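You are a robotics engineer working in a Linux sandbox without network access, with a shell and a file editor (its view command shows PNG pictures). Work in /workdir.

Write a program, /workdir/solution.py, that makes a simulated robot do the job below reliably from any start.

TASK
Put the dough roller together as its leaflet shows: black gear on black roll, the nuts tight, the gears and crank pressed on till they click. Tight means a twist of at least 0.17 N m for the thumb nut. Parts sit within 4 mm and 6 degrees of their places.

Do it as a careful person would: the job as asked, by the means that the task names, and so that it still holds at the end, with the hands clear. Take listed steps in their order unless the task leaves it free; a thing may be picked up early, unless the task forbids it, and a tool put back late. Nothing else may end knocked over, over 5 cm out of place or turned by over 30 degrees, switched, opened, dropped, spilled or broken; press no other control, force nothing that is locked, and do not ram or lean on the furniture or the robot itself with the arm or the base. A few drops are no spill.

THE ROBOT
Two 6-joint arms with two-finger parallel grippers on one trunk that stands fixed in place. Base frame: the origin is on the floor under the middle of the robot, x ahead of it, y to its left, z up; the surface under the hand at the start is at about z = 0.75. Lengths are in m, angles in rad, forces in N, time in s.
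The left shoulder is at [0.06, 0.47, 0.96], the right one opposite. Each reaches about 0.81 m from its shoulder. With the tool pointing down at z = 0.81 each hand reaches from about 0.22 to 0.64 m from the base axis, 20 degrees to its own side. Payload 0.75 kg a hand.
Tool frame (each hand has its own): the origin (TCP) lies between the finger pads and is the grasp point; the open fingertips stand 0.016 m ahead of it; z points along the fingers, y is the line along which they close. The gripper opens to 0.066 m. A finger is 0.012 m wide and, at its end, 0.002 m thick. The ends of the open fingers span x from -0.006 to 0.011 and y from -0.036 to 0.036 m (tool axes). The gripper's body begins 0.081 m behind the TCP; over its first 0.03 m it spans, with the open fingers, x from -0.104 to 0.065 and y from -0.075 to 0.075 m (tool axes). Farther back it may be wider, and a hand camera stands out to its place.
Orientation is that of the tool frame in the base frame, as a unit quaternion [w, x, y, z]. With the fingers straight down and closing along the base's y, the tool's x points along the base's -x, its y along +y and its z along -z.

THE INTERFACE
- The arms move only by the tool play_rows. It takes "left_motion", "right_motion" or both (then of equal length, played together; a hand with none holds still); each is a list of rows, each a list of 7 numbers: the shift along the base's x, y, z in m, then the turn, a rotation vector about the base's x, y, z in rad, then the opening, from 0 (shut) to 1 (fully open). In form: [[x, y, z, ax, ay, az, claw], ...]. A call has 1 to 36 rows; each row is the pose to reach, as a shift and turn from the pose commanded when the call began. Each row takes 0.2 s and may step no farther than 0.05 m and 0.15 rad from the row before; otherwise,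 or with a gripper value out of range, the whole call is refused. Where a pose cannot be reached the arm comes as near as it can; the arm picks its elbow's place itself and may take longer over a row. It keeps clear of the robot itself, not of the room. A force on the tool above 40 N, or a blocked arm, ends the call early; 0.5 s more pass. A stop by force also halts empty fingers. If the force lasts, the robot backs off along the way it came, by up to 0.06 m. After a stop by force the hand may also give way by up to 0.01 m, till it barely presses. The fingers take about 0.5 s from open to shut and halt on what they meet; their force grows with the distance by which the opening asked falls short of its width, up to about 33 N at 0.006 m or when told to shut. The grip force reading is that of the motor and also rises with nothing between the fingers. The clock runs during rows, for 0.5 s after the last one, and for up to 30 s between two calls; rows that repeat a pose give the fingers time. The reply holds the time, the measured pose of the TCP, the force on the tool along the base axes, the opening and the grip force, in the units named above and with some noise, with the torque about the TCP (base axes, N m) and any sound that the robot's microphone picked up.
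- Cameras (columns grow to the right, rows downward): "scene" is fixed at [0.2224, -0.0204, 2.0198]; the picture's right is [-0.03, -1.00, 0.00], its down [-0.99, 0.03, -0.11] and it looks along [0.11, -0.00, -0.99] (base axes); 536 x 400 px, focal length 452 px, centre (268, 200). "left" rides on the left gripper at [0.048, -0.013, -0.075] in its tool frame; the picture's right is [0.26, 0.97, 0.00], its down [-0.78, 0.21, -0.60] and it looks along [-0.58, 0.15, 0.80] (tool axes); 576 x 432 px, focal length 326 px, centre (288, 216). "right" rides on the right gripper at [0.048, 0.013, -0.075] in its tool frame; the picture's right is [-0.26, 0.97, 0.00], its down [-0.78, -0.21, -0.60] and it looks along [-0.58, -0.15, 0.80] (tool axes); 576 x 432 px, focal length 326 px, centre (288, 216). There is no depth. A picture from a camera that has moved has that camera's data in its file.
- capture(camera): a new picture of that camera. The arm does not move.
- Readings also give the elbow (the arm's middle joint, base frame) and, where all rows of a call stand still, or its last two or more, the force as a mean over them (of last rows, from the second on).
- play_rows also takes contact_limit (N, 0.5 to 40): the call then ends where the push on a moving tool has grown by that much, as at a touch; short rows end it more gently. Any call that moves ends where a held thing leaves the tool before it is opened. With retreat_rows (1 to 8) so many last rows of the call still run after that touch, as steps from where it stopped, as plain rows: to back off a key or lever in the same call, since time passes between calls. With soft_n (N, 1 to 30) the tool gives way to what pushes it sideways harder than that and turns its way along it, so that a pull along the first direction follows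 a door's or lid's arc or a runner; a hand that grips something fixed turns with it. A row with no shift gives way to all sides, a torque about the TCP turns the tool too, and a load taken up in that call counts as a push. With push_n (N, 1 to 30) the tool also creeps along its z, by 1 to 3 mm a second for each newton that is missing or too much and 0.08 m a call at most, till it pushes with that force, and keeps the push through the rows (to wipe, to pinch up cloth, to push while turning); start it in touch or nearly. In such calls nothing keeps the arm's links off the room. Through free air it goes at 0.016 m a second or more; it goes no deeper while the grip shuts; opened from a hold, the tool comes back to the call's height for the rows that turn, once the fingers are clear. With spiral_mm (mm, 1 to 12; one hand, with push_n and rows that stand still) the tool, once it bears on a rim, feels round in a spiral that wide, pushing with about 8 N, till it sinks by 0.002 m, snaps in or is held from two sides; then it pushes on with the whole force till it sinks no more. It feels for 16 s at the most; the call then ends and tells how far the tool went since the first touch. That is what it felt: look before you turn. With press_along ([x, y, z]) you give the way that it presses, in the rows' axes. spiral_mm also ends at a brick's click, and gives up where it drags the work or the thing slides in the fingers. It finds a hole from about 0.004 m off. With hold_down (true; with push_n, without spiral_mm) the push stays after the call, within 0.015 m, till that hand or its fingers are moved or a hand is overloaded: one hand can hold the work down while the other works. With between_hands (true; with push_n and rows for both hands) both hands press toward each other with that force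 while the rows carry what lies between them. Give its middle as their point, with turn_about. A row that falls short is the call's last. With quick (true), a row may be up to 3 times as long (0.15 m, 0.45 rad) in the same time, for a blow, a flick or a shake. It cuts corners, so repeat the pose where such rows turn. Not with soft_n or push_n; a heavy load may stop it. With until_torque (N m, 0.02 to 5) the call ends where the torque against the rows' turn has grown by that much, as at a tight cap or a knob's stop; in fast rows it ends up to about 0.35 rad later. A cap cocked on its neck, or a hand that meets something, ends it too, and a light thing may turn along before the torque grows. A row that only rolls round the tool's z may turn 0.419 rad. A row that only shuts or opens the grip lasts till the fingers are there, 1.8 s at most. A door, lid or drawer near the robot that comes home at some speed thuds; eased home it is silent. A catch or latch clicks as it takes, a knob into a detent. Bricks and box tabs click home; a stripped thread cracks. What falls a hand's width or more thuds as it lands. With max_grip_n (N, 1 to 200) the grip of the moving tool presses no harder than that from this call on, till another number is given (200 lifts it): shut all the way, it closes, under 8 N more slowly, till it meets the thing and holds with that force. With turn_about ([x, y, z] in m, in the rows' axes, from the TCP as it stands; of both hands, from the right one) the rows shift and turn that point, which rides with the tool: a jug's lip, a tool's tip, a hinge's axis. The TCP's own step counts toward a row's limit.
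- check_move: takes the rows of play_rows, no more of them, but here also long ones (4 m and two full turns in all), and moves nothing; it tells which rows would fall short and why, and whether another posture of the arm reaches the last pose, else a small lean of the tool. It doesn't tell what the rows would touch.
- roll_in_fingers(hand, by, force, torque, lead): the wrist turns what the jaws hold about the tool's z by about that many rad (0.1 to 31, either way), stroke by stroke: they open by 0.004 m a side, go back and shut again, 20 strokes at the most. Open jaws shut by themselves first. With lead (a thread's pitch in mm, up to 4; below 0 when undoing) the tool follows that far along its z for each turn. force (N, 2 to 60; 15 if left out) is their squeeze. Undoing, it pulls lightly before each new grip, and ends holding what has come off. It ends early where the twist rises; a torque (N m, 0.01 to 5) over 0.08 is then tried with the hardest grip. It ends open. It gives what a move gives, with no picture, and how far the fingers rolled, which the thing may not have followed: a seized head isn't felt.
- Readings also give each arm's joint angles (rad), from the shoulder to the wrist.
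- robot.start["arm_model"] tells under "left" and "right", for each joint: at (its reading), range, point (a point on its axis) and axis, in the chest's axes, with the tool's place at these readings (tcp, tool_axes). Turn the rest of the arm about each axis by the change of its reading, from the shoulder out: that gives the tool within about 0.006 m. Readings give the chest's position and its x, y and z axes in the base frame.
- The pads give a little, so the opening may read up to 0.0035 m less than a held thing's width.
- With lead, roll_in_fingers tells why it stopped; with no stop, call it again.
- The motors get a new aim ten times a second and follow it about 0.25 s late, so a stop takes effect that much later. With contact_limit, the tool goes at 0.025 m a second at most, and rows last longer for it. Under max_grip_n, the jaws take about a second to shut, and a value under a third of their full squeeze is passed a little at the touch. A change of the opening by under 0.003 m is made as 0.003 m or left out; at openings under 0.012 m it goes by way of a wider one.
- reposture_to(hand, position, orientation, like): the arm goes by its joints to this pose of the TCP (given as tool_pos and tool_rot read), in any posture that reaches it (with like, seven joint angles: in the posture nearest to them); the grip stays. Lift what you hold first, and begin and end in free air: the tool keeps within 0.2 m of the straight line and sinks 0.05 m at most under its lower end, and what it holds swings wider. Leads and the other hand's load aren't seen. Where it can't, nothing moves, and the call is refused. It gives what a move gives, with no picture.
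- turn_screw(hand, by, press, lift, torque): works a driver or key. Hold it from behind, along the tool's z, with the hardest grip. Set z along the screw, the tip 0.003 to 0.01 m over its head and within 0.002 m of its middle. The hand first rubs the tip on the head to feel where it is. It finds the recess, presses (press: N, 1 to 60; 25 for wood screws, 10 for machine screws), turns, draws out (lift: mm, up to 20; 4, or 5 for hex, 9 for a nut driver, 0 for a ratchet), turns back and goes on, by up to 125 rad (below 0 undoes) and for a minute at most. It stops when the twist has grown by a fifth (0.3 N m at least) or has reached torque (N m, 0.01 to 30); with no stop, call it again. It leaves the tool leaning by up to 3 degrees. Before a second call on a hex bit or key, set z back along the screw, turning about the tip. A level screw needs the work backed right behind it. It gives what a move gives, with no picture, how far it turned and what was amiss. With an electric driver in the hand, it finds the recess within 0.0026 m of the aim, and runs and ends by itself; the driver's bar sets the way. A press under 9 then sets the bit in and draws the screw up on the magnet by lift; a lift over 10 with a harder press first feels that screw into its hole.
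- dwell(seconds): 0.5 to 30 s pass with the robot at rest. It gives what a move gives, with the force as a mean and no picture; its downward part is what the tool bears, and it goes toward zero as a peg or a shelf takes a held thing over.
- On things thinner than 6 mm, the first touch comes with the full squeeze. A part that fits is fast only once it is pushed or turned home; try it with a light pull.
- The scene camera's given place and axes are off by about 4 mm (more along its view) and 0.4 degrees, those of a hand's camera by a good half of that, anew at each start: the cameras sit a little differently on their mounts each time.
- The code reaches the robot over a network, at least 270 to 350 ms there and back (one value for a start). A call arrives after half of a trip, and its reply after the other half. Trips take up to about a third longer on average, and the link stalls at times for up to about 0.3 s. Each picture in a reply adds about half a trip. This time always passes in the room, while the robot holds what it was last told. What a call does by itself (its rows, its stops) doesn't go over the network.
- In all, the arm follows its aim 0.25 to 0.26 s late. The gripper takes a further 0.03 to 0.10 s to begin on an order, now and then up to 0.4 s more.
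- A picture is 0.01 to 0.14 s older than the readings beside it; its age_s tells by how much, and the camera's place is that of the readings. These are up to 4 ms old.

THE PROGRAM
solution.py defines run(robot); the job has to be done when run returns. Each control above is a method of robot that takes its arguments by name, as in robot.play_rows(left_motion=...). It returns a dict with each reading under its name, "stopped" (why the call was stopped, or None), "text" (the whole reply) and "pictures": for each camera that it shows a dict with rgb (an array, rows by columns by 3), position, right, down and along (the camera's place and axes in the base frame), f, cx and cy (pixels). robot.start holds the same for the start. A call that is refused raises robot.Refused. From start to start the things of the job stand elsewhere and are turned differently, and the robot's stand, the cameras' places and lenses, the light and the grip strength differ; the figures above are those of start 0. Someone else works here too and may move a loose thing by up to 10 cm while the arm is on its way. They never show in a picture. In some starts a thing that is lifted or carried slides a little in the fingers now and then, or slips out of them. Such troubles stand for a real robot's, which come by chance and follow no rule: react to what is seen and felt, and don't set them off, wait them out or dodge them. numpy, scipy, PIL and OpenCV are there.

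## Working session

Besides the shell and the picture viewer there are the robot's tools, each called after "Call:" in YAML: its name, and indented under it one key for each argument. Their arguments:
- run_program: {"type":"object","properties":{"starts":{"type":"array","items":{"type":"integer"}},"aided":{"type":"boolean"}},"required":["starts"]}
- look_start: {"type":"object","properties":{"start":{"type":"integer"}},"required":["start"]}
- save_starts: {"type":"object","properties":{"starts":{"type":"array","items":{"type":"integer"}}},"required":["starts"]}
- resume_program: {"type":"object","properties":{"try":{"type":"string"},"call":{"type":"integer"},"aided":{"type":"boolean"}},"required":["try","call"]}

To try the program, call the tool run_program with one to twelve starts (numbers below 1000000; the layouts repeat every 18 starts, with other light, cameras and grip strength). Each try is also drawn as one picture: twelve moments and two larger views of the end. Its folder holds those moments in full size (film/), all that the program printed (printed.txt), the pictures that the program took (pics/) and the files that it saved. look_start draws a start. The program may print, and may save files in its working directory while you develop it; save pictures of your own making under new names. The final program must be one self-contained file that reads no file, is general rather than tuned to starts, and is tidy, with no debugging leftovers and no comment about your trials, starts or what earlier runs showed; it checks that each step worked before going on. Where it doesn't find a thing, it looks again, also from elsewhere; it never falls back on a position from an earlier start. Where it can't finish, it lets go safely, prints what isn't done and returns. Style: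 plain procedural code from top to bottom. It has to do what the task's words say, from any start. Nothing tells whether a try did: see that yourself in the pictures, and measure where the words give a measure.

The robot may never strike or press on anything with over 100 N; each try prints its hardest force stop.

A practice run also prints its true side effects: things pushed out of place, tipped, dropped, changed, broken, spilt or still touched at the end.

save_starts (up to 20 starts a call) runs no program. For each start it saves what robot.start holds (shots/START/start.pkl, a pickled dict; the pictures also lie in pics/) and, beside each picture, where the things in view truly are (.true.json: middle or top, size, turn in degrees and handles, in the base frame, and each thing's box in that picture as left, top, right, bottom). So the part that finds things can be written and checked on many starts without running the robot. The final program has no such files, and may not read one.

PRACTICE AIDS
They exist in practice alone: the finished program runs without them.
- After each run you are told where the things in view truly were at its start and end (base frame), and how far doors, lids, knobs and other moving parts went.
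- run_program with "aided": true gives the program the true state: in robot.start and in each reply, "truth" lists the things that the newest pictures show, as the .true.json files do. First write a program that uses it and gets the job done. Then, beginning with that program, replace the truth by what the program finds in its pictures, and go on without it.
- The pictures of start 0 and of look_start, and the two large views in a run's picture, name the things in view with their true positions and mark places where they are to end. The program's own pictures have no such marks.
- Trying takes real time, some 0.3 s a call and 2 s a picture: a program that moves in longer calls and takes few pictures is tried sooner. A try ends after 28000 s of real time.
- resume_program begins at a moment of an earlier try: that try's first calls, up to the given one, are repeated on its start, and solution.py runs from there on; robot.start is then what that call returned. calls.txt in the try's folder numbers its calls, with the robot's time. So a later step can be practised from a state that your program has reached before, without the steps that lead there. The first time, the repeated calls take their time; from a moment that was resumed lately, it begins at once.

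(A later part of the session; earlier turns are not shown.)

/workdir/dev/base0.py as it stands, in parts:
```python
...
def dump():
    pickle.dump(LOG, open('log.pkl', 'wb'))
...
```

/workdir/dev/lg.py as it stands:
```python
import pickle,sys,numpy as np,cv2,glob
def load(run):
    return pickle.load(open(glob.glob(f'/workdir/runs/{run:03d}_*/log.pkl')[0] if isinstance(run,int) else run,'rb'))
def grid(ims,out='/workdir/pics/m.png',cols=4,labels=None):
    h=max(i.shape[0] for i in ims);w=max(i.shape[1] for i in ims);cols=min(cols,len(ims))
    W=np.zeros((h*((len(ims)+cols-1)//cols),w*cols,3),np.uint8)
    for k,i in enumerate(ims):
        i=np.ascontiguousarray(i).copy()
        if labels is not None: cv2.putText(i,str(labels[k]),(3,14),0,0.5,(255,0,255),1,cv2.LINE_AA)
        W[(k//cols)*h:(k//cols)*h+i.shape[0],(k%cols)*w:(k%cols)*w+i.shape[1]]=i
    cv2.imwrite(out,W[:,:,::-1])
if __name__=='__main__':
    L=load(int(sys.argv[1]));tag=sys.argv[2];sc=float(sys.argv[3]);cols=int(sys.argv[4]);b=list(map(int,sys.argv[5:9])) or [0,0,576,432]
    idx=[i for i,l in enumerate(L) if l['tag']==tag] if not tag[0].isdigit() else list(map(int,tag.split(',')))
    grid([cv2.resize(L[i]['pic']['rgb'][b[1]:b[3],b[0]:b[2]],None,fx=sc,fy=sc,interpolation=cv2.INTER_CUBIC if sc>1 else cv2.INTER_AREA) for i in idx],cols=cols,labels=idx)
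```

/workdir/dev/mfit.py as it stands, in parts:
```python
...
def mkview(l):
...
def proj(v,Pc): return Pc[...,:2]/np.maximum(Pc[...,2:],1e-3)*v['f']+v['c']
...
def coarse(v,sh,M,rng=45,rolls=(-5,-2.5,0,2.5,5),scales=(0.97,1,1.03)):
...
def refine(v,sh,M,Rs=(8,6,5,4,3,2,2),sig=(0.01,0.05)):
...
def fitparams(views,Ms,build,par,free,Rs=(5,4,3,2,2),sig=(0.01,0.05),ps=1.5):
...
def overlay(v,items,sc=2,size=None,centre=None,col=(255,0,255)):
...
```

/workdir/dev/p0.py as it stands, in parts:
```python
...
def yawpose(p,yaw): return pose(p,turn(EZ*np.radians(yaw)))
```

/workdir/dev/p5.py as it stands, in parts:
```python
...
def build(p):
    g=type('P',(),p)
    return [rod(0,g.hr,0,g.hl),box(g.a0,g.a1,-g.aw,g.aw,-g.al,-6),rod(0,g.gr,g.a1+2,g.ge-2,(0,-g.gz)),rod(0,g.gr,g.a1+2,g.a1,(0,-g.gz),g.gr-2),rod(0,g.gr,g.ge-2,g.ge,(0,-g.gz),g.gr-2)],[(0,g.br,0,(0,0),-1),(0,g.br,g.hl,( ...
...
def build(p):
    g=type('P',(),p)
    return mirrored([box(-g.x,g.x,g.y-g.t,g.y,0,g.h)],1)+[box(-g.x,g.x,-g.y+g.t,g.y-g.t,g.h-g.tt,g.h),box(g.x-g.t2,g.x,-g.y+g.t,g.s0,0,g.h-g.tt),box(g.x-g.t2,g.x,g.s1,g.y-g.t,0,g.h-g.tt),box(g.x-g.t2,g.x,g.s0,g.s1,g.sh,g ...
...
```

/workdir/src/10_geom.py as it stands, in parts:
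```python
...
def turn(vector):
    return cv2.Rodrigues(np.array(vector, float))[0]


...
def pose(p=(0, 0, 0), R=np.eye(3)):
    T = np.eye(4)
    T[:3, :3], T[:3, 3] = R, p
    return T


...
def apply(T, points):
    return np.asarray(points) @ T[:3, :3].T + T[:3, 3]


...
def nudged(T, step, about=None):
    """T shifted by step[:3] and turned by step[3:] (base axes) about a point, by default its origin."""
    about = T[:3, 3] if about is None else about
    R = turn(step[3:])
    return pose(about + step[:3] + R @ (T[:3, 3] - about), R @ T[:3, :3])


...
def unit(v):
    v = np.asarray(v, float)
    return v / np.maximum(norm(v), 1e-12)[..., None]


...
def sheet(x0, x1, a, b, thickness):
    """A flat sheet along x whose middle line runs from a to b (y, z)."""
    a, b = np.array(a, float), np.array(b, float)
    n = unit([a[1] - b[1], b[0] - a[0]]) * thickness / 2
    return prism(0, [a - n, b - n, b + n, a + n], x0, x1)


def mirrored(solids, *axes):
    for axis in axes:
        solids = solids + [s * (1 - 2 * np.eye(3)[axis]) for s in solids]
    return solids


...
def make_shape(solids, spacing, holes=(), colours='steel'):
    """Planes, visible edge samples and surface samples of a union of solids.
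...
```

View /workdir/pics/m.png

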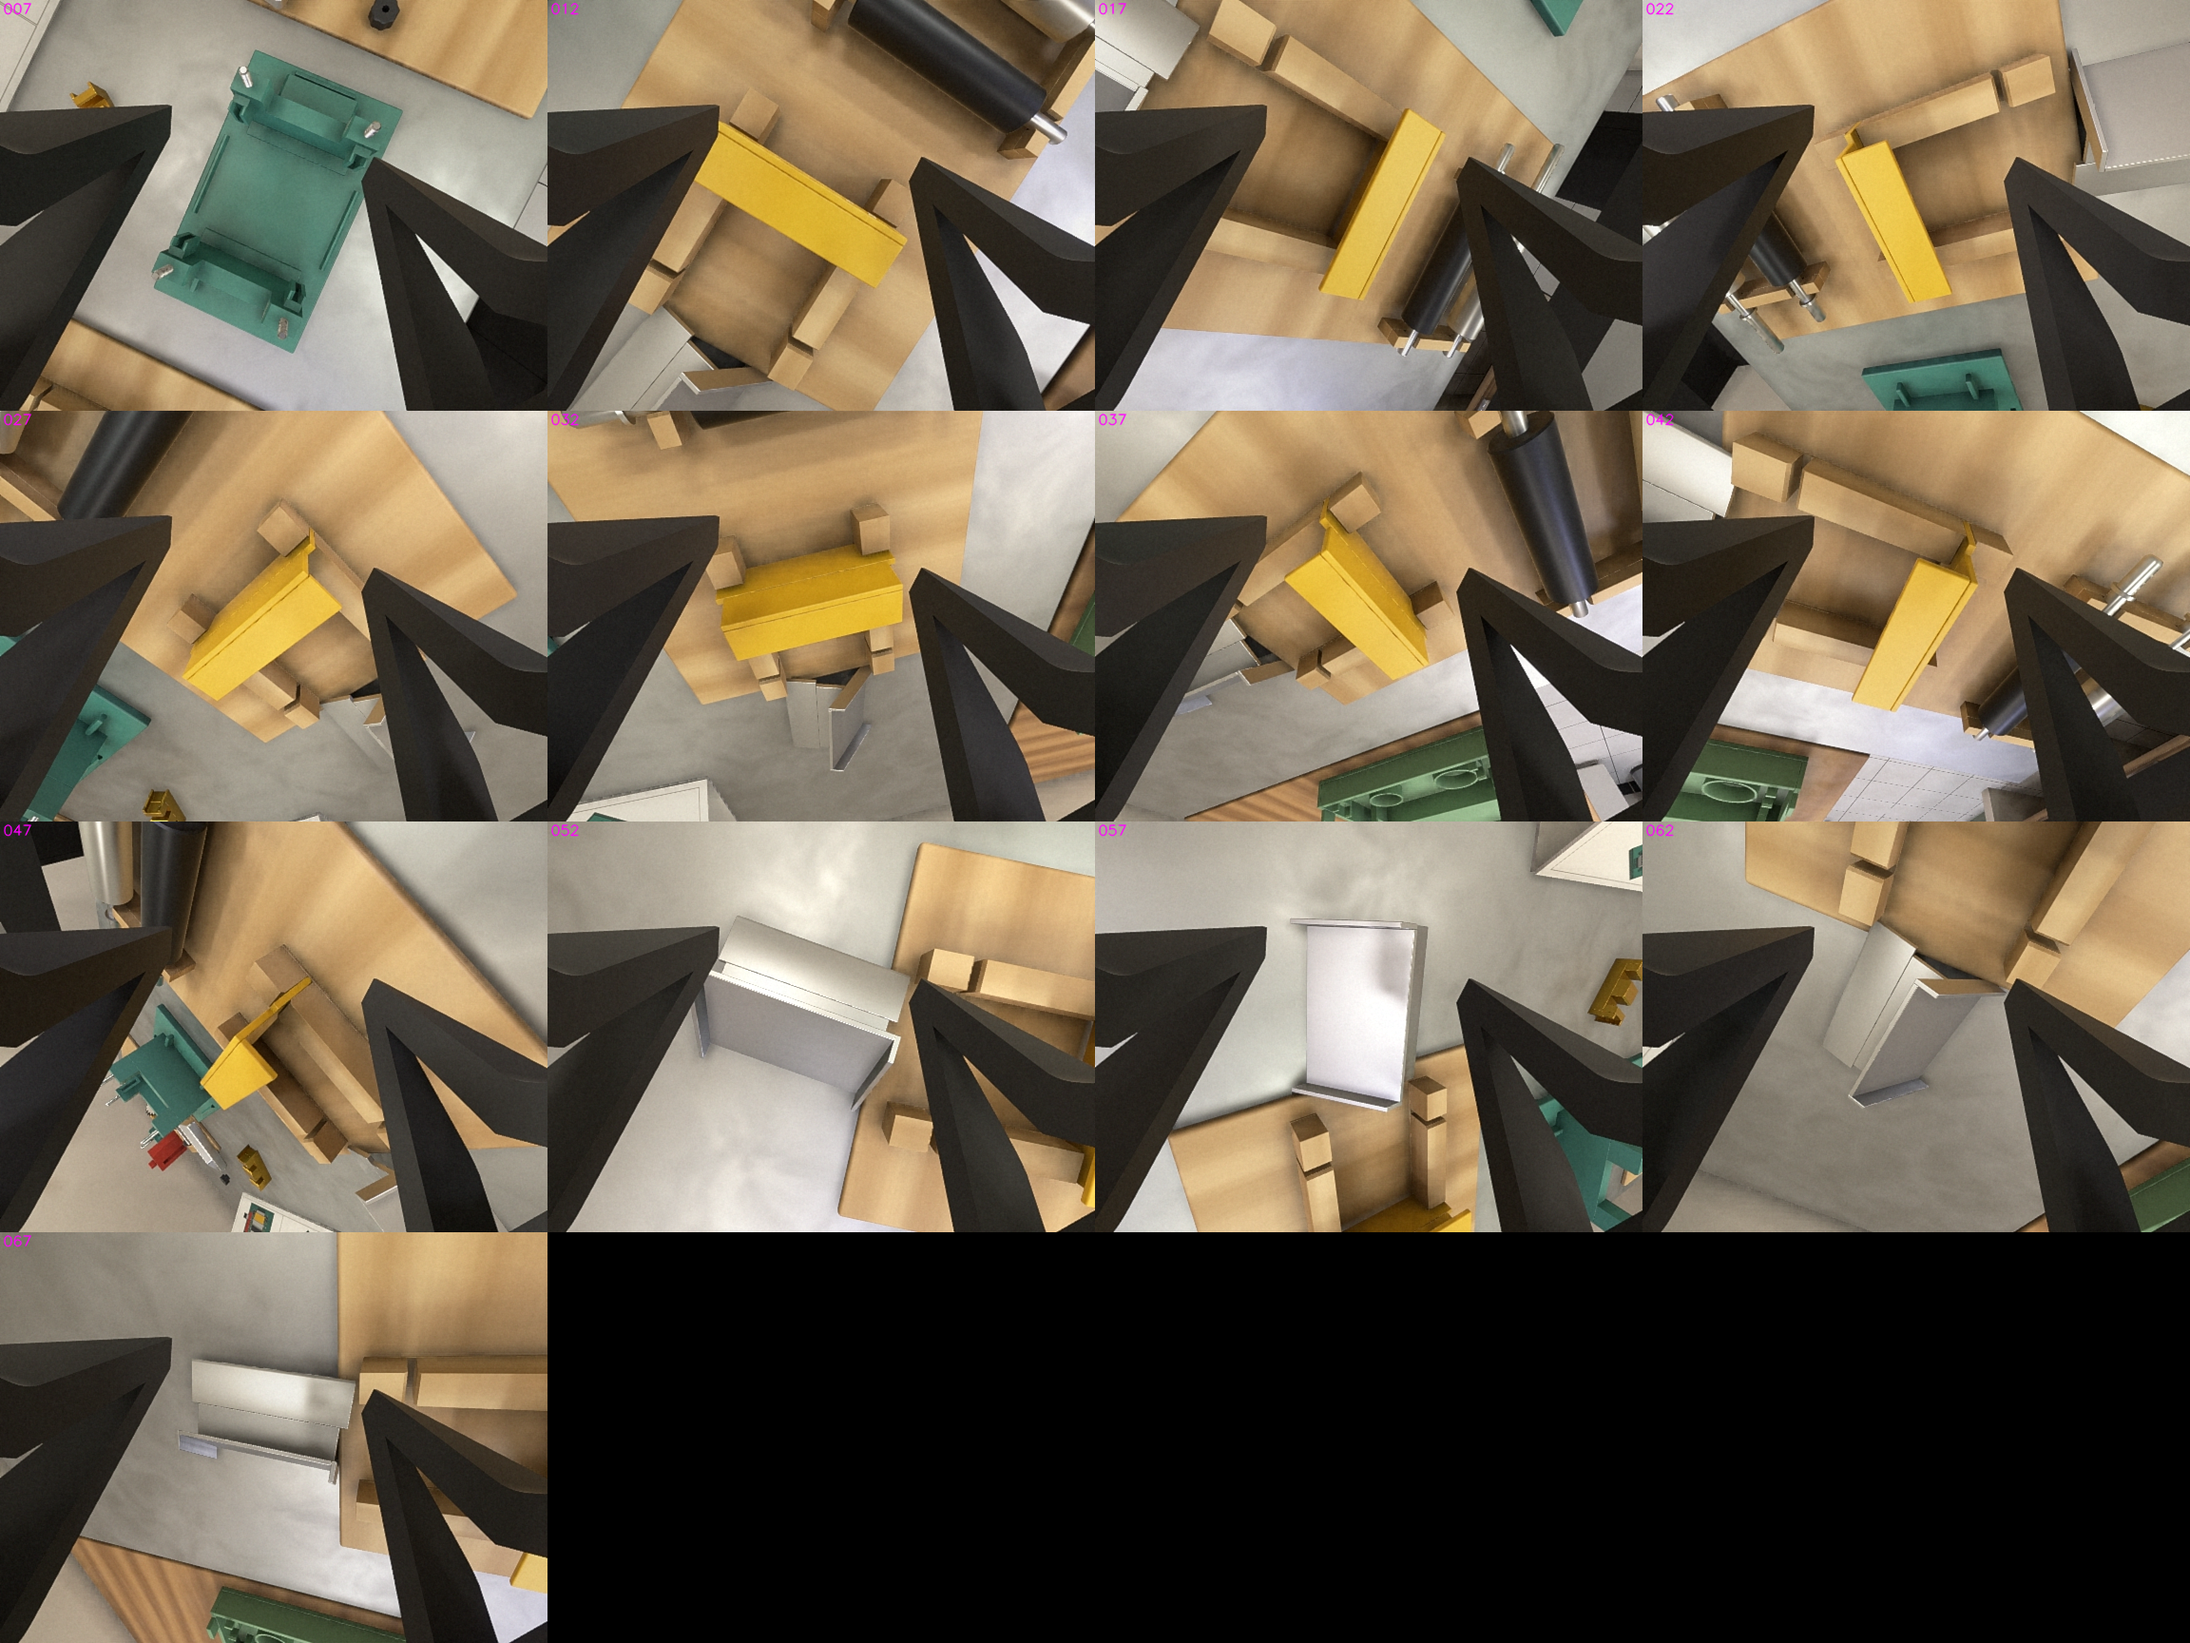

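View /workdir/pics/a.png

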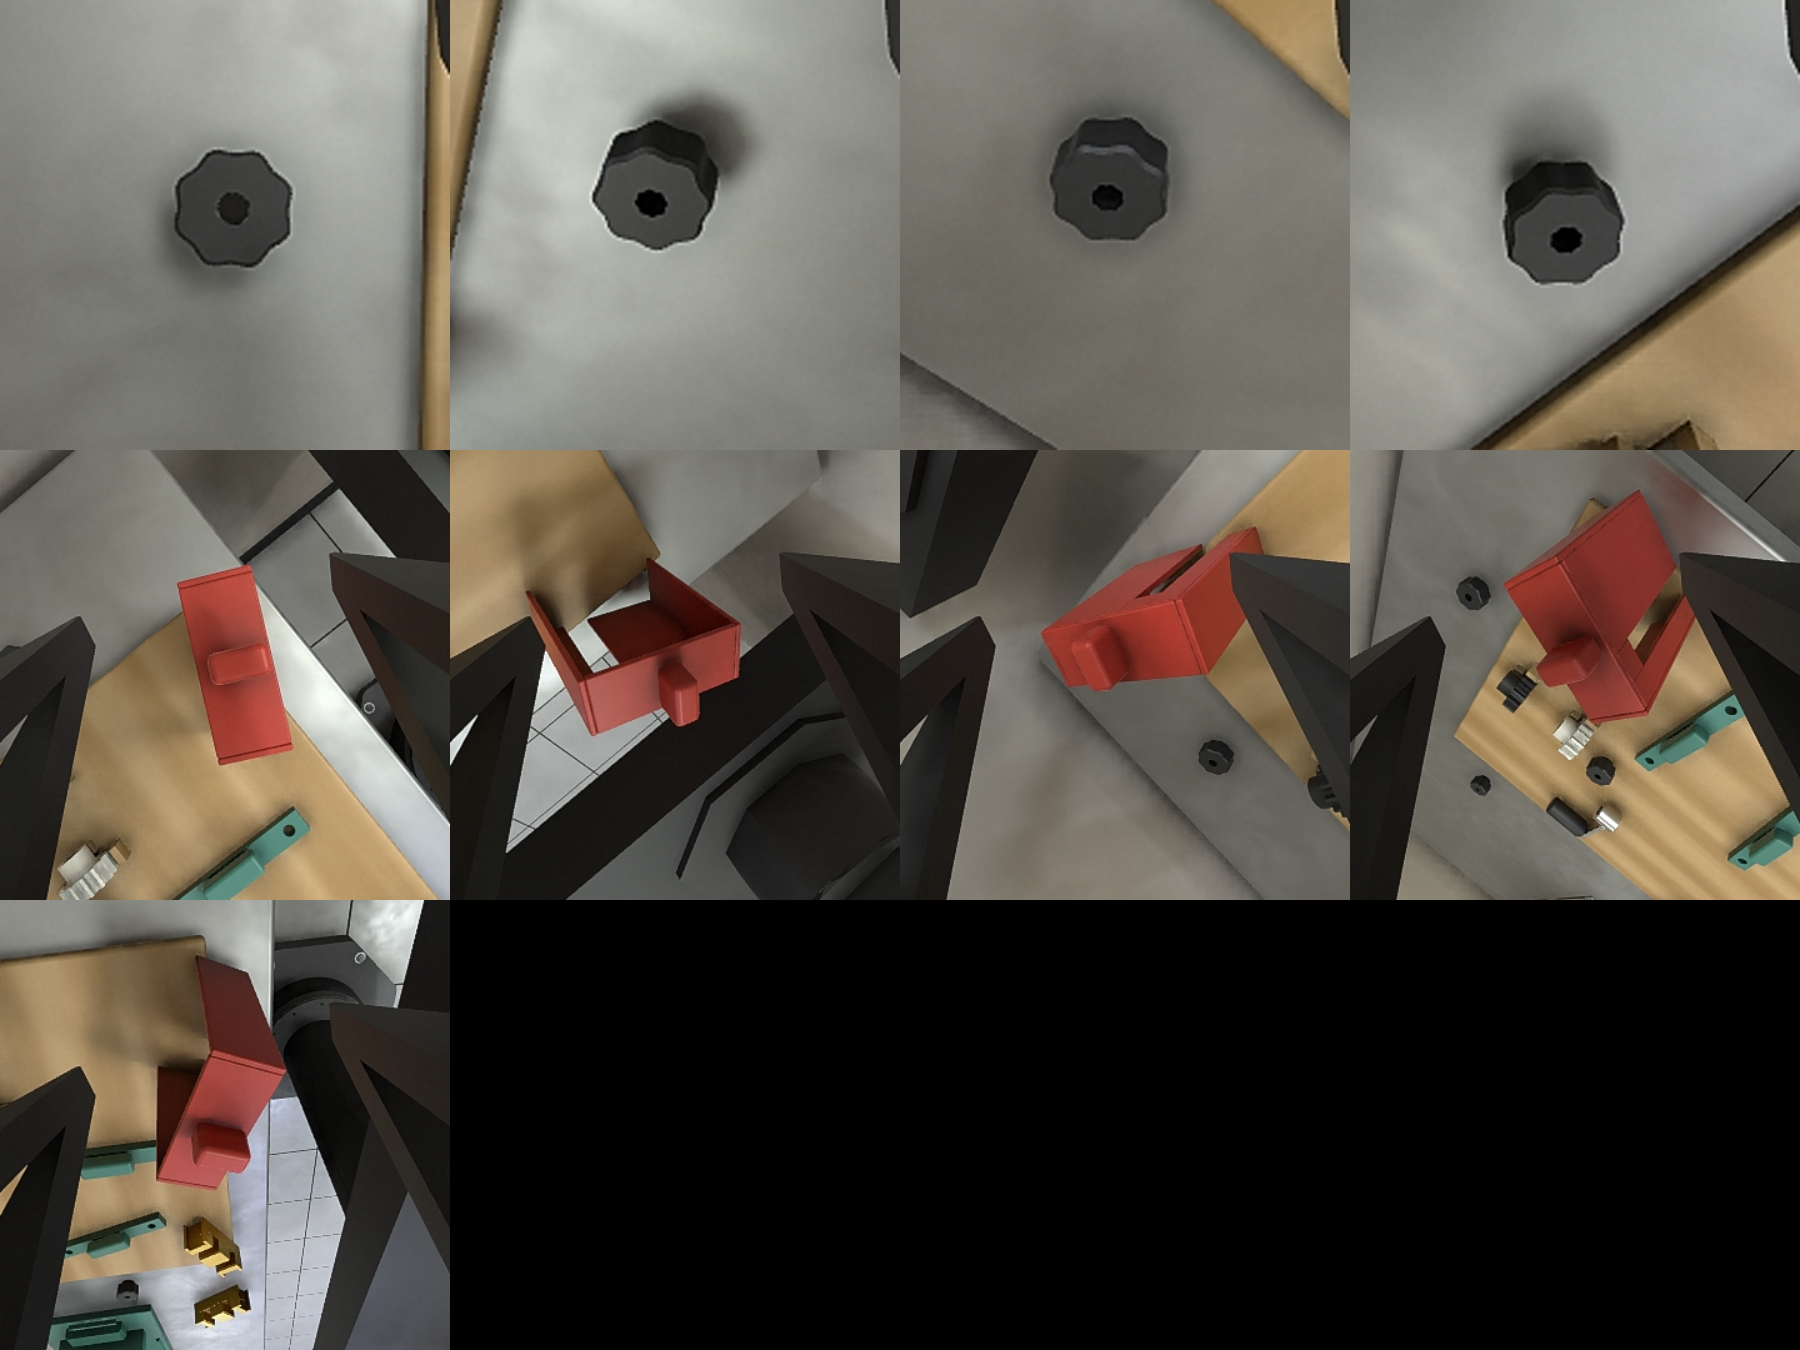

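```bash
cd /workdir && python3 - <<'E'
import sys,glob; sys.path.insert(0,'dev')
from lg import *
def c(n,x,y,w=110,h=110): return cv2.resize(cv2.imread(f'runs/008_start15/pics/{n:03d}_left.png')[...,::-1][y-h:y+h,x-w:x+w],None,fx=2.2,fy=2.2,interpolation=cv2.INTER_CUBIC)
L=load('runs/008_start2/log.pkl')
d=lambda i,x,y,w=110,h=110:cv2.resize(L[i]['pic']['rgb'][y-h:y+h,x-w:x+w],None,fx=2.2,fy=2.2,interpolation=cv2.INTER_CUBIC)
grid([c(47,270,230),c(32,280,190),d(4,270,210),c(52,270,200),c(62,290,205),d(9,280,220)],cols=3)
E
grep -n -i "guard\|chute" truth.txt | head -40
```

```text
7:   feed chute [0.594, 0.238, 0.778] [0.11, 0.056, 0.087] 112.0 70 [0.724, 0.832] {}
8:   finger guard [0.631, 0.026, 0.752] [0.11, 0.028, 0.056] 146.0 64 [0.727, 0.777] {}
24:   feed chute [0.663, 0.42, 0.785] [0.11, 0.056, 0.087] 119.0 53 [0.733, 0.838] {}
25:   finger guard [0.572, 0.438, 0.756] [0.11, 0.028, 0.056] 15.0 73 [0.734, 0.778] {}
41:   feed chute [0.563, 0.331, 0.803] [0.11, 0.056, 0.087] -87.0 1 [0.759, 0.847] {}
42:   finger guard [0.671, 0.253, 0.752] [0.11, 0.028, 0.056] -99.0 64 [0.727, 0.777] {}
58:   feed chute [0.386, 0.169, 0.781] [0.11, 0.056, 0.087] -13.0 43 [0.73, 0.832] {}
59:   finger guard [0.526, 0.197, 0.762] [0.11, 0.028, 0.056] -169.0 60 [0.736, 0.788] {}
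75:   feed chute [0.607, 0.282, 0.774] [0.11, 0.056, 0.087] 127.0 65 [0.724, 0.823] {}
76:   finger guard [0.31, -0.059, 0.752] [0.11, 0.028, 0.056] 117.0 64 [0.727, 0.777] {}
92:   feed chute [0.67, 0.274, 0.769] [0.11, 0.056, 0.087] -60.0 74 [0.73, 0.808] {}
93:   finger guard [0.602, 0.377, 0.756] [0.11, 0.028, 0.056] -3.0 73 [0.734, 0.778] {}
109:   feed chute [0.724, 0.278, 0.765] [0.11, 0.056, 0.087] -178.0 68 [0.723, 0.807] {}
110:   finger guard [0.508, 0.416, 0.772] [0.11, 0.028, 0.056] 155.0 40 [0.742, 0.803] {}
126:   feed chute [0.633, 0.162, 0.765] [0.11, 0.056, 0.087] 124.0 68 [0.723, 0.807] {}
127:   finger guard [0.705, 0.325, 0.752] [0.11, 0.028, 0.056] -100.0 64 [0.727, 0.777] {}
143:   feed chute [0.581, 0.172, 0.769] [0.11, 0.056, 0.087] 107.0 74 [0.73, 0.808] {}
144:   finger guard [0.494, 0.331, 0.788] [0.11, 0.028, 0.056] -86.0 2 [0.759, 0.816] {}
160:   feed chute [0.691, 0.279, 0.769] [0.11, 0.056, 0.087] -121.0 74 [0.73, 0.808] {}
161:   finger guard [0.671, 0.073, 0.752] [0.11, 0.028, 0.056] 37.0 64 [0.727, 0.777] {}
177:   feed chute [0.665, 0.236, 0.782] [0.11, 0.056, 0.087] 65.0 48 [0.728, 0.837] {}
178:   finger guard [0.517, 0.392, 0.756] [0.11, 0.028, 0.056] 30.0 73 [0.734, 0.778] {}
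194:   feed chute [0.612, 0.388, 0.775] [0.11, 0.056, 0.087] -171.0 69 [0.724, 0.825] {}
195:   finger guard [0.651, 0.074, 0.752] [0.11, 0.028, 0.056] -62.0 64 [0.727, 0.777] {}
211:   feed chute [0.706, 0.173, 0.769] [0.11, 0.056, 0.087] 60.0 62 [0.724, 0.814] {}
212:   finger guard [0.73, 0.306, 0.752] [0.11, 0.028, 0.056] 88.0 64 [0.727, 0.777] {}
228:   feed chute [0.747, 0.424, 0.769] [0.11, 0.056, 0.087] -40.0 74 [0.73, 0.808] {}
229:   finger guard [0.514, 0.41, 0.772] [0.11, 0.028, 0.056] 88.0 41 [0.741, 0.802] {}
245:   feed chute [0.649, 0.297, 0.775] [0.11, 0.056, 0.087] -6.0 60 [0.725, 0.826] {}
246:   finger guard [0.561, 0.342, 0.756] [0.11, 0.028, 0.056] 5.0 73 [0.734, 0.778] {}
262:   feed chute [0.668, 0.228, 0.769] [0.11, 0.056, 0.087] -6.0 74 [0.73, 0.808] {}
263:   finger guard [0.507, 0.229, 0.788] [0.11, 0.028, 0.056] -88.0 2 [0.759, 0.816] {}
279:   feed chute [0.584, 0.409, 0.776] [0.11, 0.056, 0.087] 65.0 69 [0.724, 0.829] {}
280:   finger guard [0.322, 0.106, 0.752] [0.11, 0.028, 0.056] 157.0 64 [0.727, 0.777] {}
296:   feed chute [0.618, -0.085, 0.771] [0.11, 0.056, 0.087] 95.0 60 [0.725, 0.817] {}
297:   finger guard [0.356, -0.012, 0.752] [0.11, 0.028, 0.056] 98.0 64 [0.727, 0.777] {}
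```

View /workdir/pics/m.png

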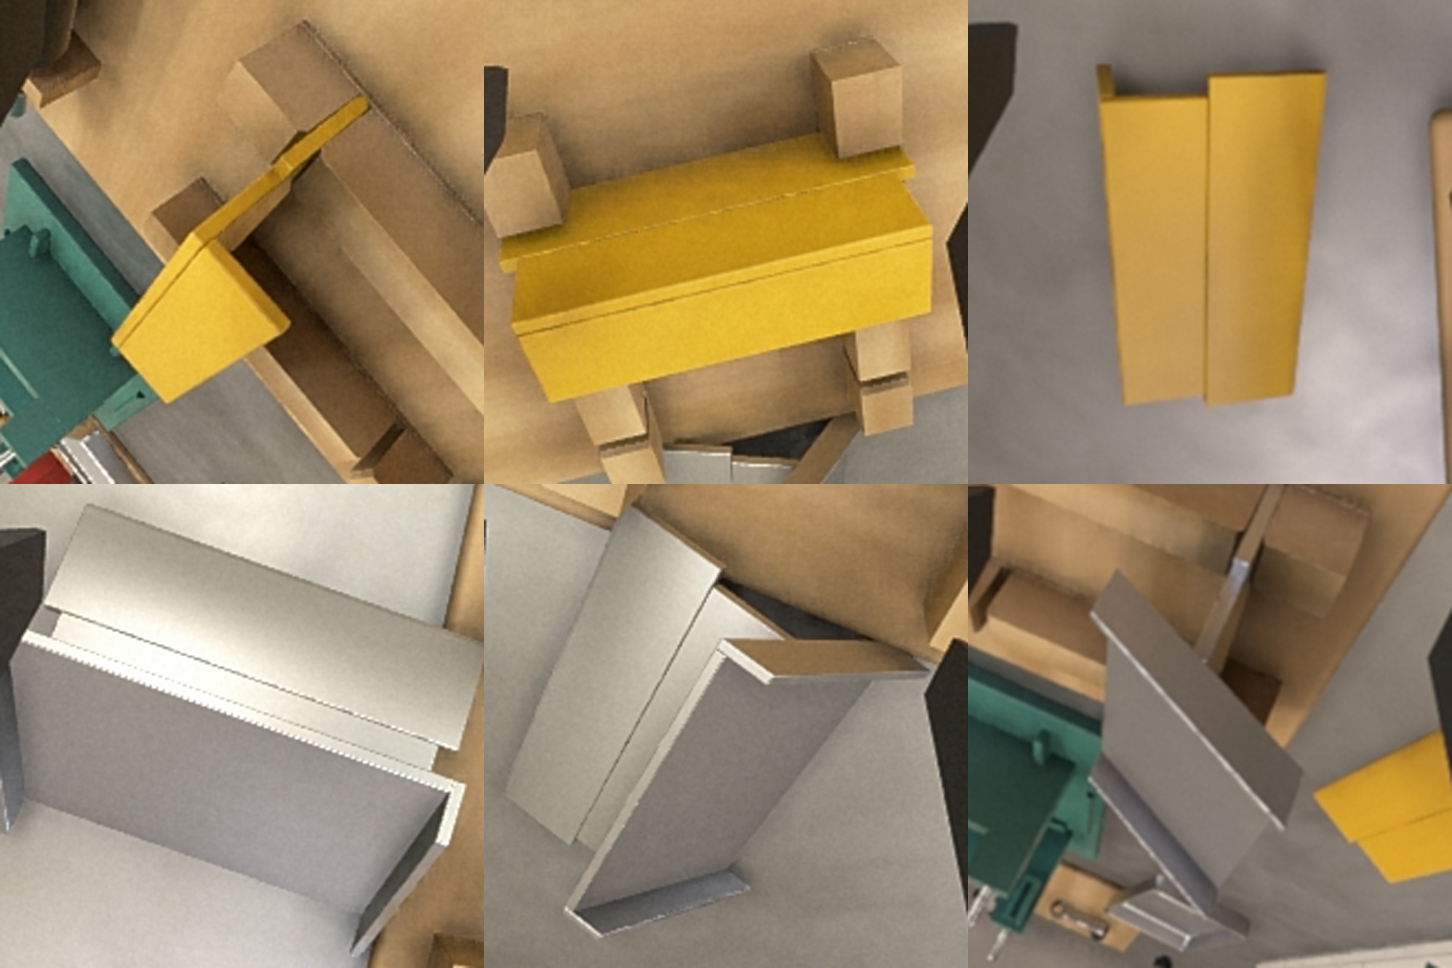

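```bash
cd /workdir && cat > dev/p6.py <<'E'
exec(open('/workdir/dev/p0.py').read())
import json
def fileview(path):
    p=json.load(open(path[:-4]+'.json'));p['rgb']=cv2.imread(path)[...,::-1].copy()
    cam='left' if 'left' in path else 'right'
    return mkview(dict(pic=p,cam=cam,read={cam+'_gripper_width':0.066}))
def freefit(V,Ws,build,par,fixed=(),size=(230,200),sc=1.5,rng=45,Ms=None,ps=2):
    sol,holes,sp=build(par);sh=make_shape(sol,sp,holes)
    if Ms is None:
        Ms=[coarse(v,sh,inv(v['T'])@W,rng,rolls=(-7,-4.5,-2,0,2,4.5,7),scales=(0.93,0.965,1,1.035,1.07)) for v,W in zip(V,Ws)]
        Ms=[refine(v,sh,M)[0] for v,M in zip(V,Ms)]
    par,Ms=fitparams(V,Ms,build,par,[k for k in par if k not in fixed],Rs=(6,5,4,3,2,2),sig=(0.005,0.04),ps=ps)
    sol,holes,sp=build(par);sh=make_shape(sol,sp,holes)
    return par,Ms,[overlay(v,[(sh,M)],sc,size) for v,M in zip(V,Ms)]
L8=load('runs/008_start2/log.pkl')
fv=lambda n:fileview(f'runs/008_start15/pics/{n:03d}_left.png')
def bguard(p):
    g=type('P',(),p)
    return [box(-55,55,-g.t,g.t,0,g.h1),box(-g.w,g.w,-g.t2,g.t2,g.h1,g.h),box(-g.w2,g.w2,g.t2,g.r,g.z0,g.h)],[],2.5
def bchute(p):
    g=type('P',(),p);a=np.array([g.ay,g.az]);b=np.array([g.by,g.bz]);n=unit([a[1]-b[1],b[0]-a[0]])
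    return [box(-55,55,-g.t,g.t,0,g.h1),box(-g.w,g.w,-g.t2,g.t2,g.h1,g.h),sheet(-g.w2+g.rt,g.w2-g.rt,a,b,g.pt)]+mirrored([sheet(g.w2-g.rt,g.w2,a+n*(g.rh-g.pt)/2,b+n*(g.rh-g.pt)/2,g.rh)],0),[],2.5
if __name__=='__main__':
    V=[fv(n) for n in (12,17,22,27,32,37,42,47)]+[mkview(L8[i]) for i in (3,4)]
    W=yawpose([0.507,0.229,0.788],-88)@pose([0,-0.0125,-0.028])
    Ws=[W]*8+[yawpose([0.671,0.253,0.752],-99)@pose([0,0,0],turn(EX*np.radians(-64)))@pose([0,-0.0125,-0.028])]*2
    par=dict(t=1.5,h1=27,w=50,t2=1.5,h=56,w2=50,r=26.5,z0=53)
    par,Ms,ims=freefit(V,Ws,bguard,par)
    grid(ims,cols=5)
E
python3 dev/p6.py
```

```text
t=1.92(0.13) h1=28.68(0.25) w=50.00(0.21) t2=1.78(0.11) h=55.53(0.36) w2=50.17(0.25) r=26.07(0.18) z0=52.02(0.43)
```

View /workdir/pics/m.png

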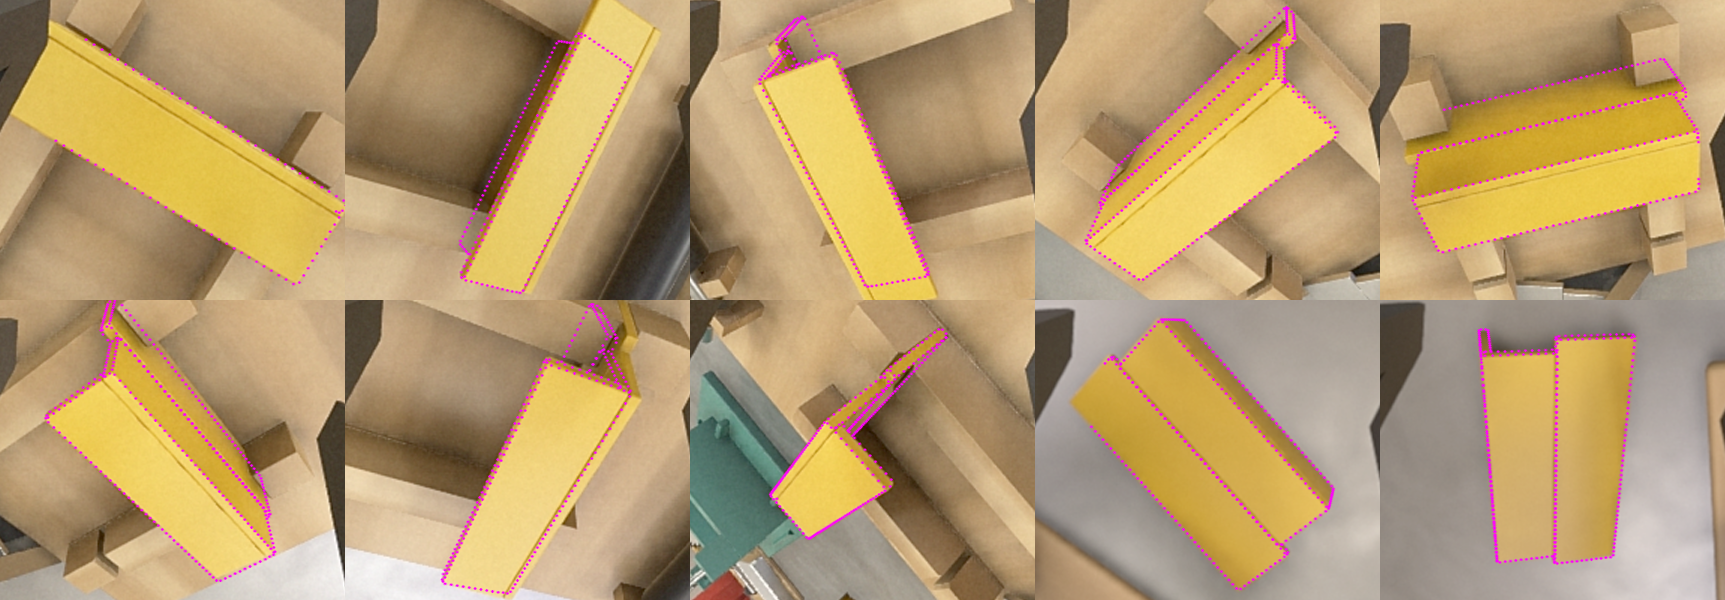

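```bash
cd /workdir && cat > dev/p7.py <<'E'
__name__='x'
exec(open('/workdir/dev/p6.py').read())
V=[fv(n) for n in (12,27,32,37)]+[mkview(L8[i]) for i in (3,4)]
W=yawpose([0.507,0.229,0.788],-88)@pose([0,-0.0125,-0.028])
Ws=[W]*4+[yawpose([0.671,0.253,0.752],-99)@pose([0,0,0],turn(EX*np.radians(-64)))@pose([0,-0.0125,-0.028])]*2
par=dict(t=1.7,h1=28.5,w=50,t2=1.7,h=56,w2=50,r=26.,z0=52.5)
par,Ms,ims=freefit(V,Ws,bguard,par)
par=dict(t=1.7,h1=28.5,w=50,t2=1.7,h=50,w2=50,ay=-10,az=42,by=44,bz=78,pt=2,rt=2,rh=12)
V=[mkview(L8[i]) for i in range(5,11)]
W=yawpose([0.563,0.331,0.803],-87)@pose([0,-0.016,-0.0435])
par,Ms,ims=freefit(V,[W]*6,bchute,par,size=(230,230),ps=4)
pickle.dump(Ms,open('dev/p7.pkl','wb'))
grid(ims,cols=3)
E
python3 dev/p7.py
```

```text
t=1.96(0.17) h1=28.64(0.27) w=49.95(0.22) t2=1.88(0.17) h=55.51(0.39) w2=50.07(0.26) r=25.93(0.23) z0=52.02(0.55)
t=-0.01(0.42) h1=26.63(1.16) w=49.47(0.61) t2=0.92(0.37) h=50.26(1.38) w2=51.30(0.41) ay=-10.16(0.41) az=42.38(1.12) by=44.84(0.73) bz=76.75(1.15) pt=0.13(0.24) rt=2.69(0.16) rh=11.05(0.29)
```

View /workdir/pics/m.png

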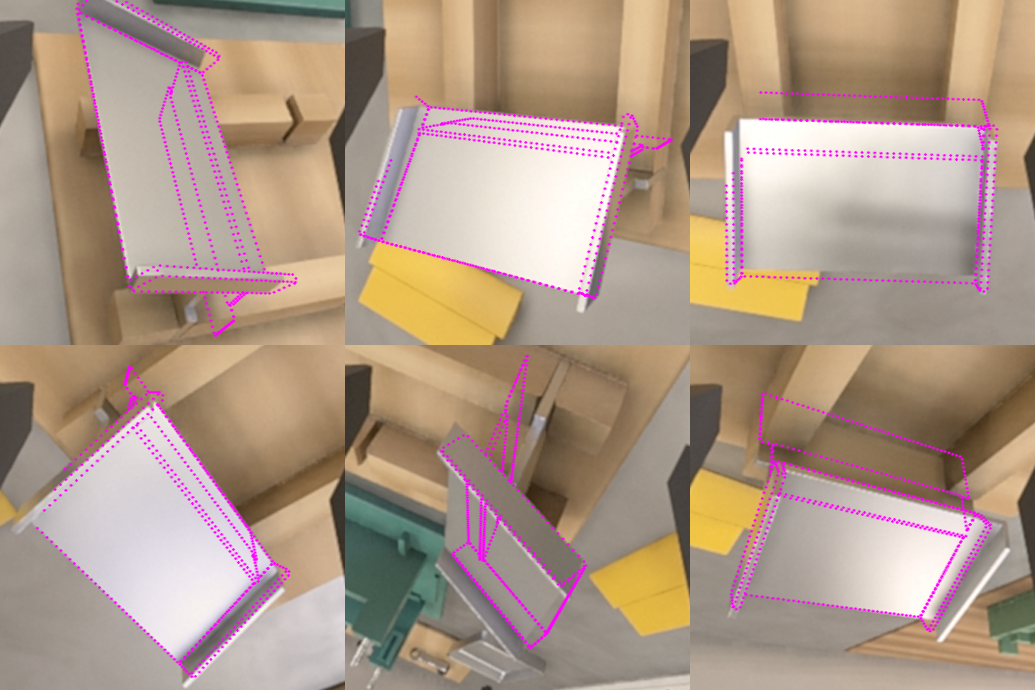

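```bash
cd /workdir && cat > dev/p7.py <<'E'
__name__='x'
exec(open('/workdir/dev/p6.py').read())
def un(p,cx,cy,ox,oy): return (np.array(p,float)-[ox,oy]+0.5)/2.2-0.5+[cx-110,cy-110]
def pts(p):
    ay,az,by,bz,rh,w,h1=p;a=np.array([ay,az]);b=np.array([by,bz]);n=unit([a[1]-b[1],b[0]-a[0]])
    return dict(f0=[55,-1.8,0],f1=[55,-1.8,h1],a0=[w,*a],a1=[w,*(a+n*rh)],b0=[w-2,*(b+n*2)],b1=[w,*(b+n*rh)],b2=[w,*b])
obs=[[(k,s,un(u,270,200,0,484)) for k,s,u in [('f0',1,(88,505)),('f1',1,(48,605)),('f1',-1,(460,748)),('a0',1,(22,632)),('a0',-1,(463,787)),('a1',-1,(447,843)),('b1',-1,(355,955)),('b0',-1,(360,913)),('b1',1,(5,833)),('b0',1,(22,800))]],
[(k,s,un(u,290,205,484,484)) for k,s,u in [('f0',-1,(635,505)),('f1',-1,(722,568)),('f0',1,(507,795)),('f1',1,(572,843)),('a0',-1,(724,642)),('a1',-1,(775,680)),('a0',1,(566,910)),('a1',1,(598,937)),('b1',1,(750,890)),('b0',1,(733,872))]]]
V=[fv(52),fv(62)];p0=np.array([-20,40,28,78,12,52,28.5])
def P(p,o): d=pts(p);return np.array([np.array(d[k])*[s,1,1] for k,s,u in o])*MM
K=np.array([[326.3,0,287.5],[0,326.3,215.5],[0,0,1]])
x0=[np.r_[cv2.solvePnP(P(p0,o),np.array([u for _,_,u in o]),K,None,flags=cv2.SOLVEPNP_SQPNP)[1:]].ravel() for o in obs]
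def f(x): return np.concatenate([(proj(v,apply(pose(x[10+6*i:13+6*i],turn(x[7+6*i:10+6*i])),P(x[:7],o)))-[u for _,_,u in o]).ravel() for i,(v,o) in enumerate(zip(V,obs))])
r=least_squares(f,np.r_[p0,x0[0],x0[1]],x_scale=[1]*7+[0.01,0.01,0.01,0.001,0.001,0.001]*2);x=r.x;print(x[:7],np.abs(r.fun).max())
Ms=[pose(x[10+6*i:13+6*i],turn(x[7+6*i:10+6*i])) for i in (0,1)]
par=dict(t=1.8,h1=x[6],w=50,t2=1.8,h=58,w2=x[5],ay=x[0]-0.7,az=x[1]+0.7,by=x[2]-0.7,bz=x[3]+0.7,pt=2,rt=2,rh=x[4])
sh=make_shape(*bchute(par)[::2])
Wl=V[0]['T']@Ms[0]
W=yawpose([0.563,0.331,0.803],-87)@pose(-sh['middle'])
V2=[fv(57),fv(67)]+[mkview(L8[i]) for i in range(5,11)]
for v,w in zip(V2,[Wl]*2+[W]*6):
    Ms.append(refine(v,sh,coarse(v,sh,inv(v['T'])@w,45,rolls=(-7,-4.5,-2,0,2,4.5,7),scales=(0.93,0.965,1,1.035,1.07)))[0])
V+=V2
par,Ms,ims=freefit(V,None,bchute,par,size=(230,230),ps=2,Ms=Ms,fixed=['h'])
pickle.dump(Ms,open('dev/p7.pkl','wb'))
grid(ims,cols=5)
E
python3 dev/p7.py
```

```text
[-24.38  42.21  32.02  73.47  14.22  51.28  27.53] 3.7306197969602692
t=1.49(0.18) h1=28.93(0.17) w=50.00(0.19) t2=1.86(0.18) w2=53.03(0.18) ay=-25.29(0.24) az=44.95(0.28) by=31.63(0.39) bz=75.48(0.27) pt=0.07(0.11) rt=3.00(0.12) rh=11.30(0.17)
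```

View /workdir/pics/m.png

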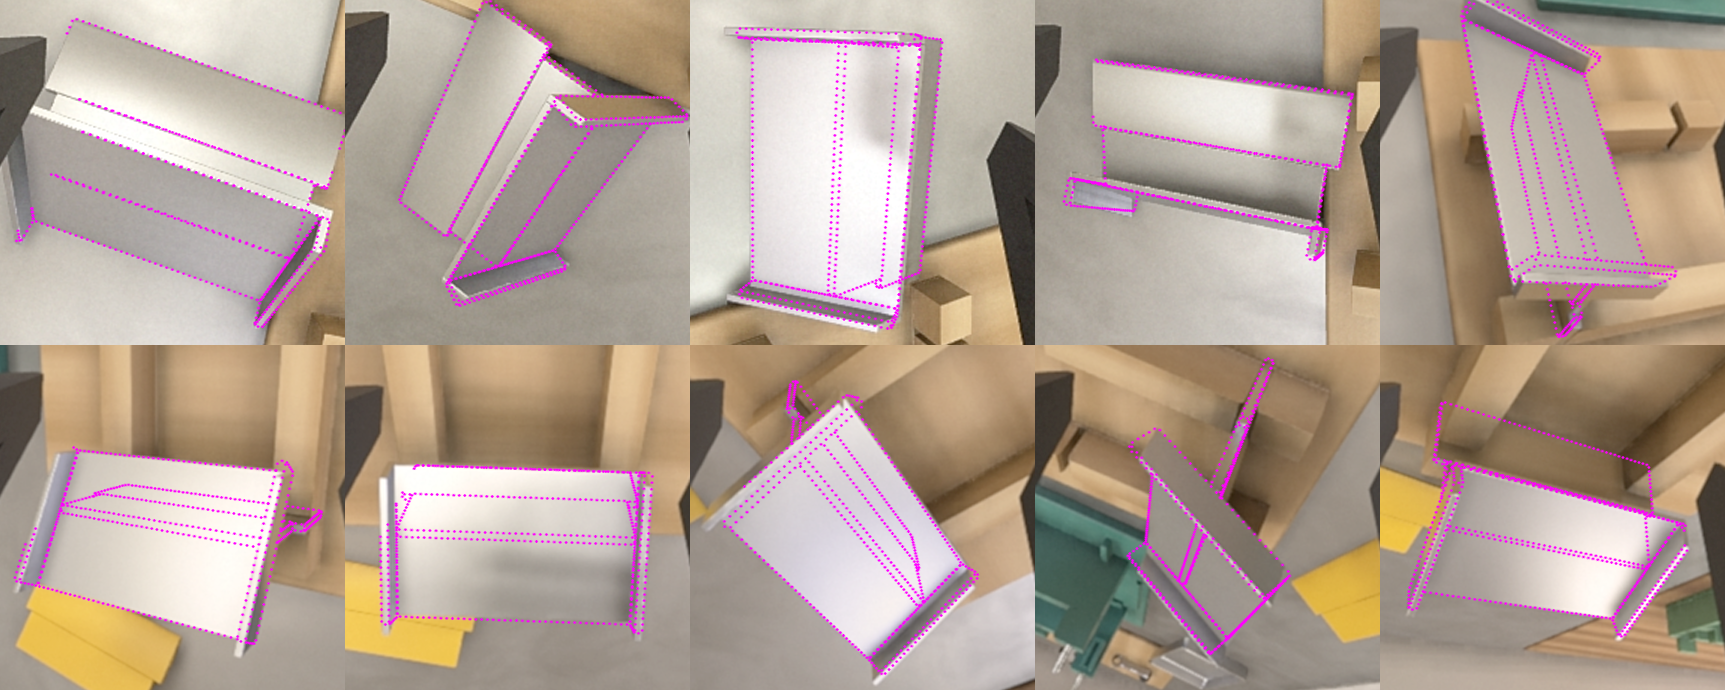

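```bash
cd /workdir && cat > dev/p8.py <<'E'
__name__='x'
exec(open('/workdir/dev/p6.py').read())
V=[fv(n) for n in (52,62,57,67)]+[mkview(L8[i]) for i in range(5,11)]
Ms=pickle.load(open('dev/p7.pkl','rb'))
par=dict(t=1.8,h1=28.7,w=50,t2=1.8,h=57,w2=52.5,ay=-24,az=43.5,by=31.5,bz=74,pt=2.5,rt=2.5,rh=14.5)
for k in range(3):
    sh=make_shape(*bchute(par)[::2])
    Ms=[max([refine(v,sh,nudged(M,np.random.randn(6)*np.r_[[0.001,0.001,0.003],[0.03]*3]*(j>0),apply(M,sh['middle'])),(6,4,3,2,2)) for j in range(6)],key=lambda r:r[1])[0] for v,M in zip(V,Ms)]
    par,Ms=fitparams(V,Ms,bchute,par,[k for k in par if k not in ('h','pt','rt','t','t2')],Rs=(3,2,2),sig=(0.005,0.04),ps=2)
sh=make_shape(*bchute(par)[::2])
ims=[overlay(v,[(sh,M)],1.5,(230,230)) for v,M in zip(V,Ms)]
ims+=[cv2.resize(L[i]['pic']['rgb'][80:340,150:410],(345,345)) for i in (74,76,78,80,82)]
grid(ims,cols=5)
print([t for t in L[74]['truth'] if 'tray' in t['name'] or 'catch' in t['name']],[t for t in L8[17]['truth'] if 'cover' in t['name']],[t for t in L8[13]['truth'] if 'nut' in t['name']])
E
python3 dev/p8.py
```

```text
h1=28.64(0.41) w=50.22(0.21) w2=52.38(0.17) ay=-24.40(0.31) az=43.83(0.32) by=31.37(0.48) bz=74.18(0.35) rh=13.86(0.21)
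h1=29.37(0.39) w=50.20(0.21) w2=52.54(0.17) ay=-24.91(0.29) az=44.04(0.33) by=31.18(0.46) bz=74.00(0.35) rh=12.86(0.17)
h1=29.52(0.38) w=50.22(0.21) w2=52.61(0.17) ay=-25.16(0.29) az=44.17(0.33) by=31.19(0.47) bz=73.96(0.35) rh=12.74(0.17)
[{'name': 'flour catcher', 'centre': [0.514, -0.195, 0.767], 'size': [0.094, 0.124, 0.018], 'yaw': 61.0, 'tilt': 0, 'foot_top_z': [0.758, 0.776]}] [{'name': 'gear cover', 'centre': [0.293, -0.457, 0.814], 'size': [0.032, 0.078, 0.113], 'yaw': 155.0, 'tilt': 0, 'foot_top_z': [0.758, 0.871]}] [{'name': 'thumb nut', 'centre': [0.466, -0.372, 0.766], 'size': [0.025, 0.025, 0.017], 'yaw': 117.0, 'tilt': 0, 'foot_top_z': [0.758, 0.775]}, {'name': 'thumb nut', 'centre': [0.403, -0.546, 0.758], 'size': [0.025, 0.025, 0.017], 'yaw': -1.0, 'tilt': 0, 'foot_top_z': [0.75, 0.767]}, {'name': 'thumb nut', 'centre': [0.663, -0.441, 0.758], 'size': [0.025, 0.025, 0.017], 'yaw': -162.0, 'tilt': 0, 'foot_top_z': [0.75, 0.767]}, {'name': 'thumb nut', 'centre': [0.407, -0.133, 0.758], 'size': [0.025, 0.025, 0.017], 'yaw': -23.0, 'tilt': 0, 'foot_top_z': [0.75, 0.767]}]
```

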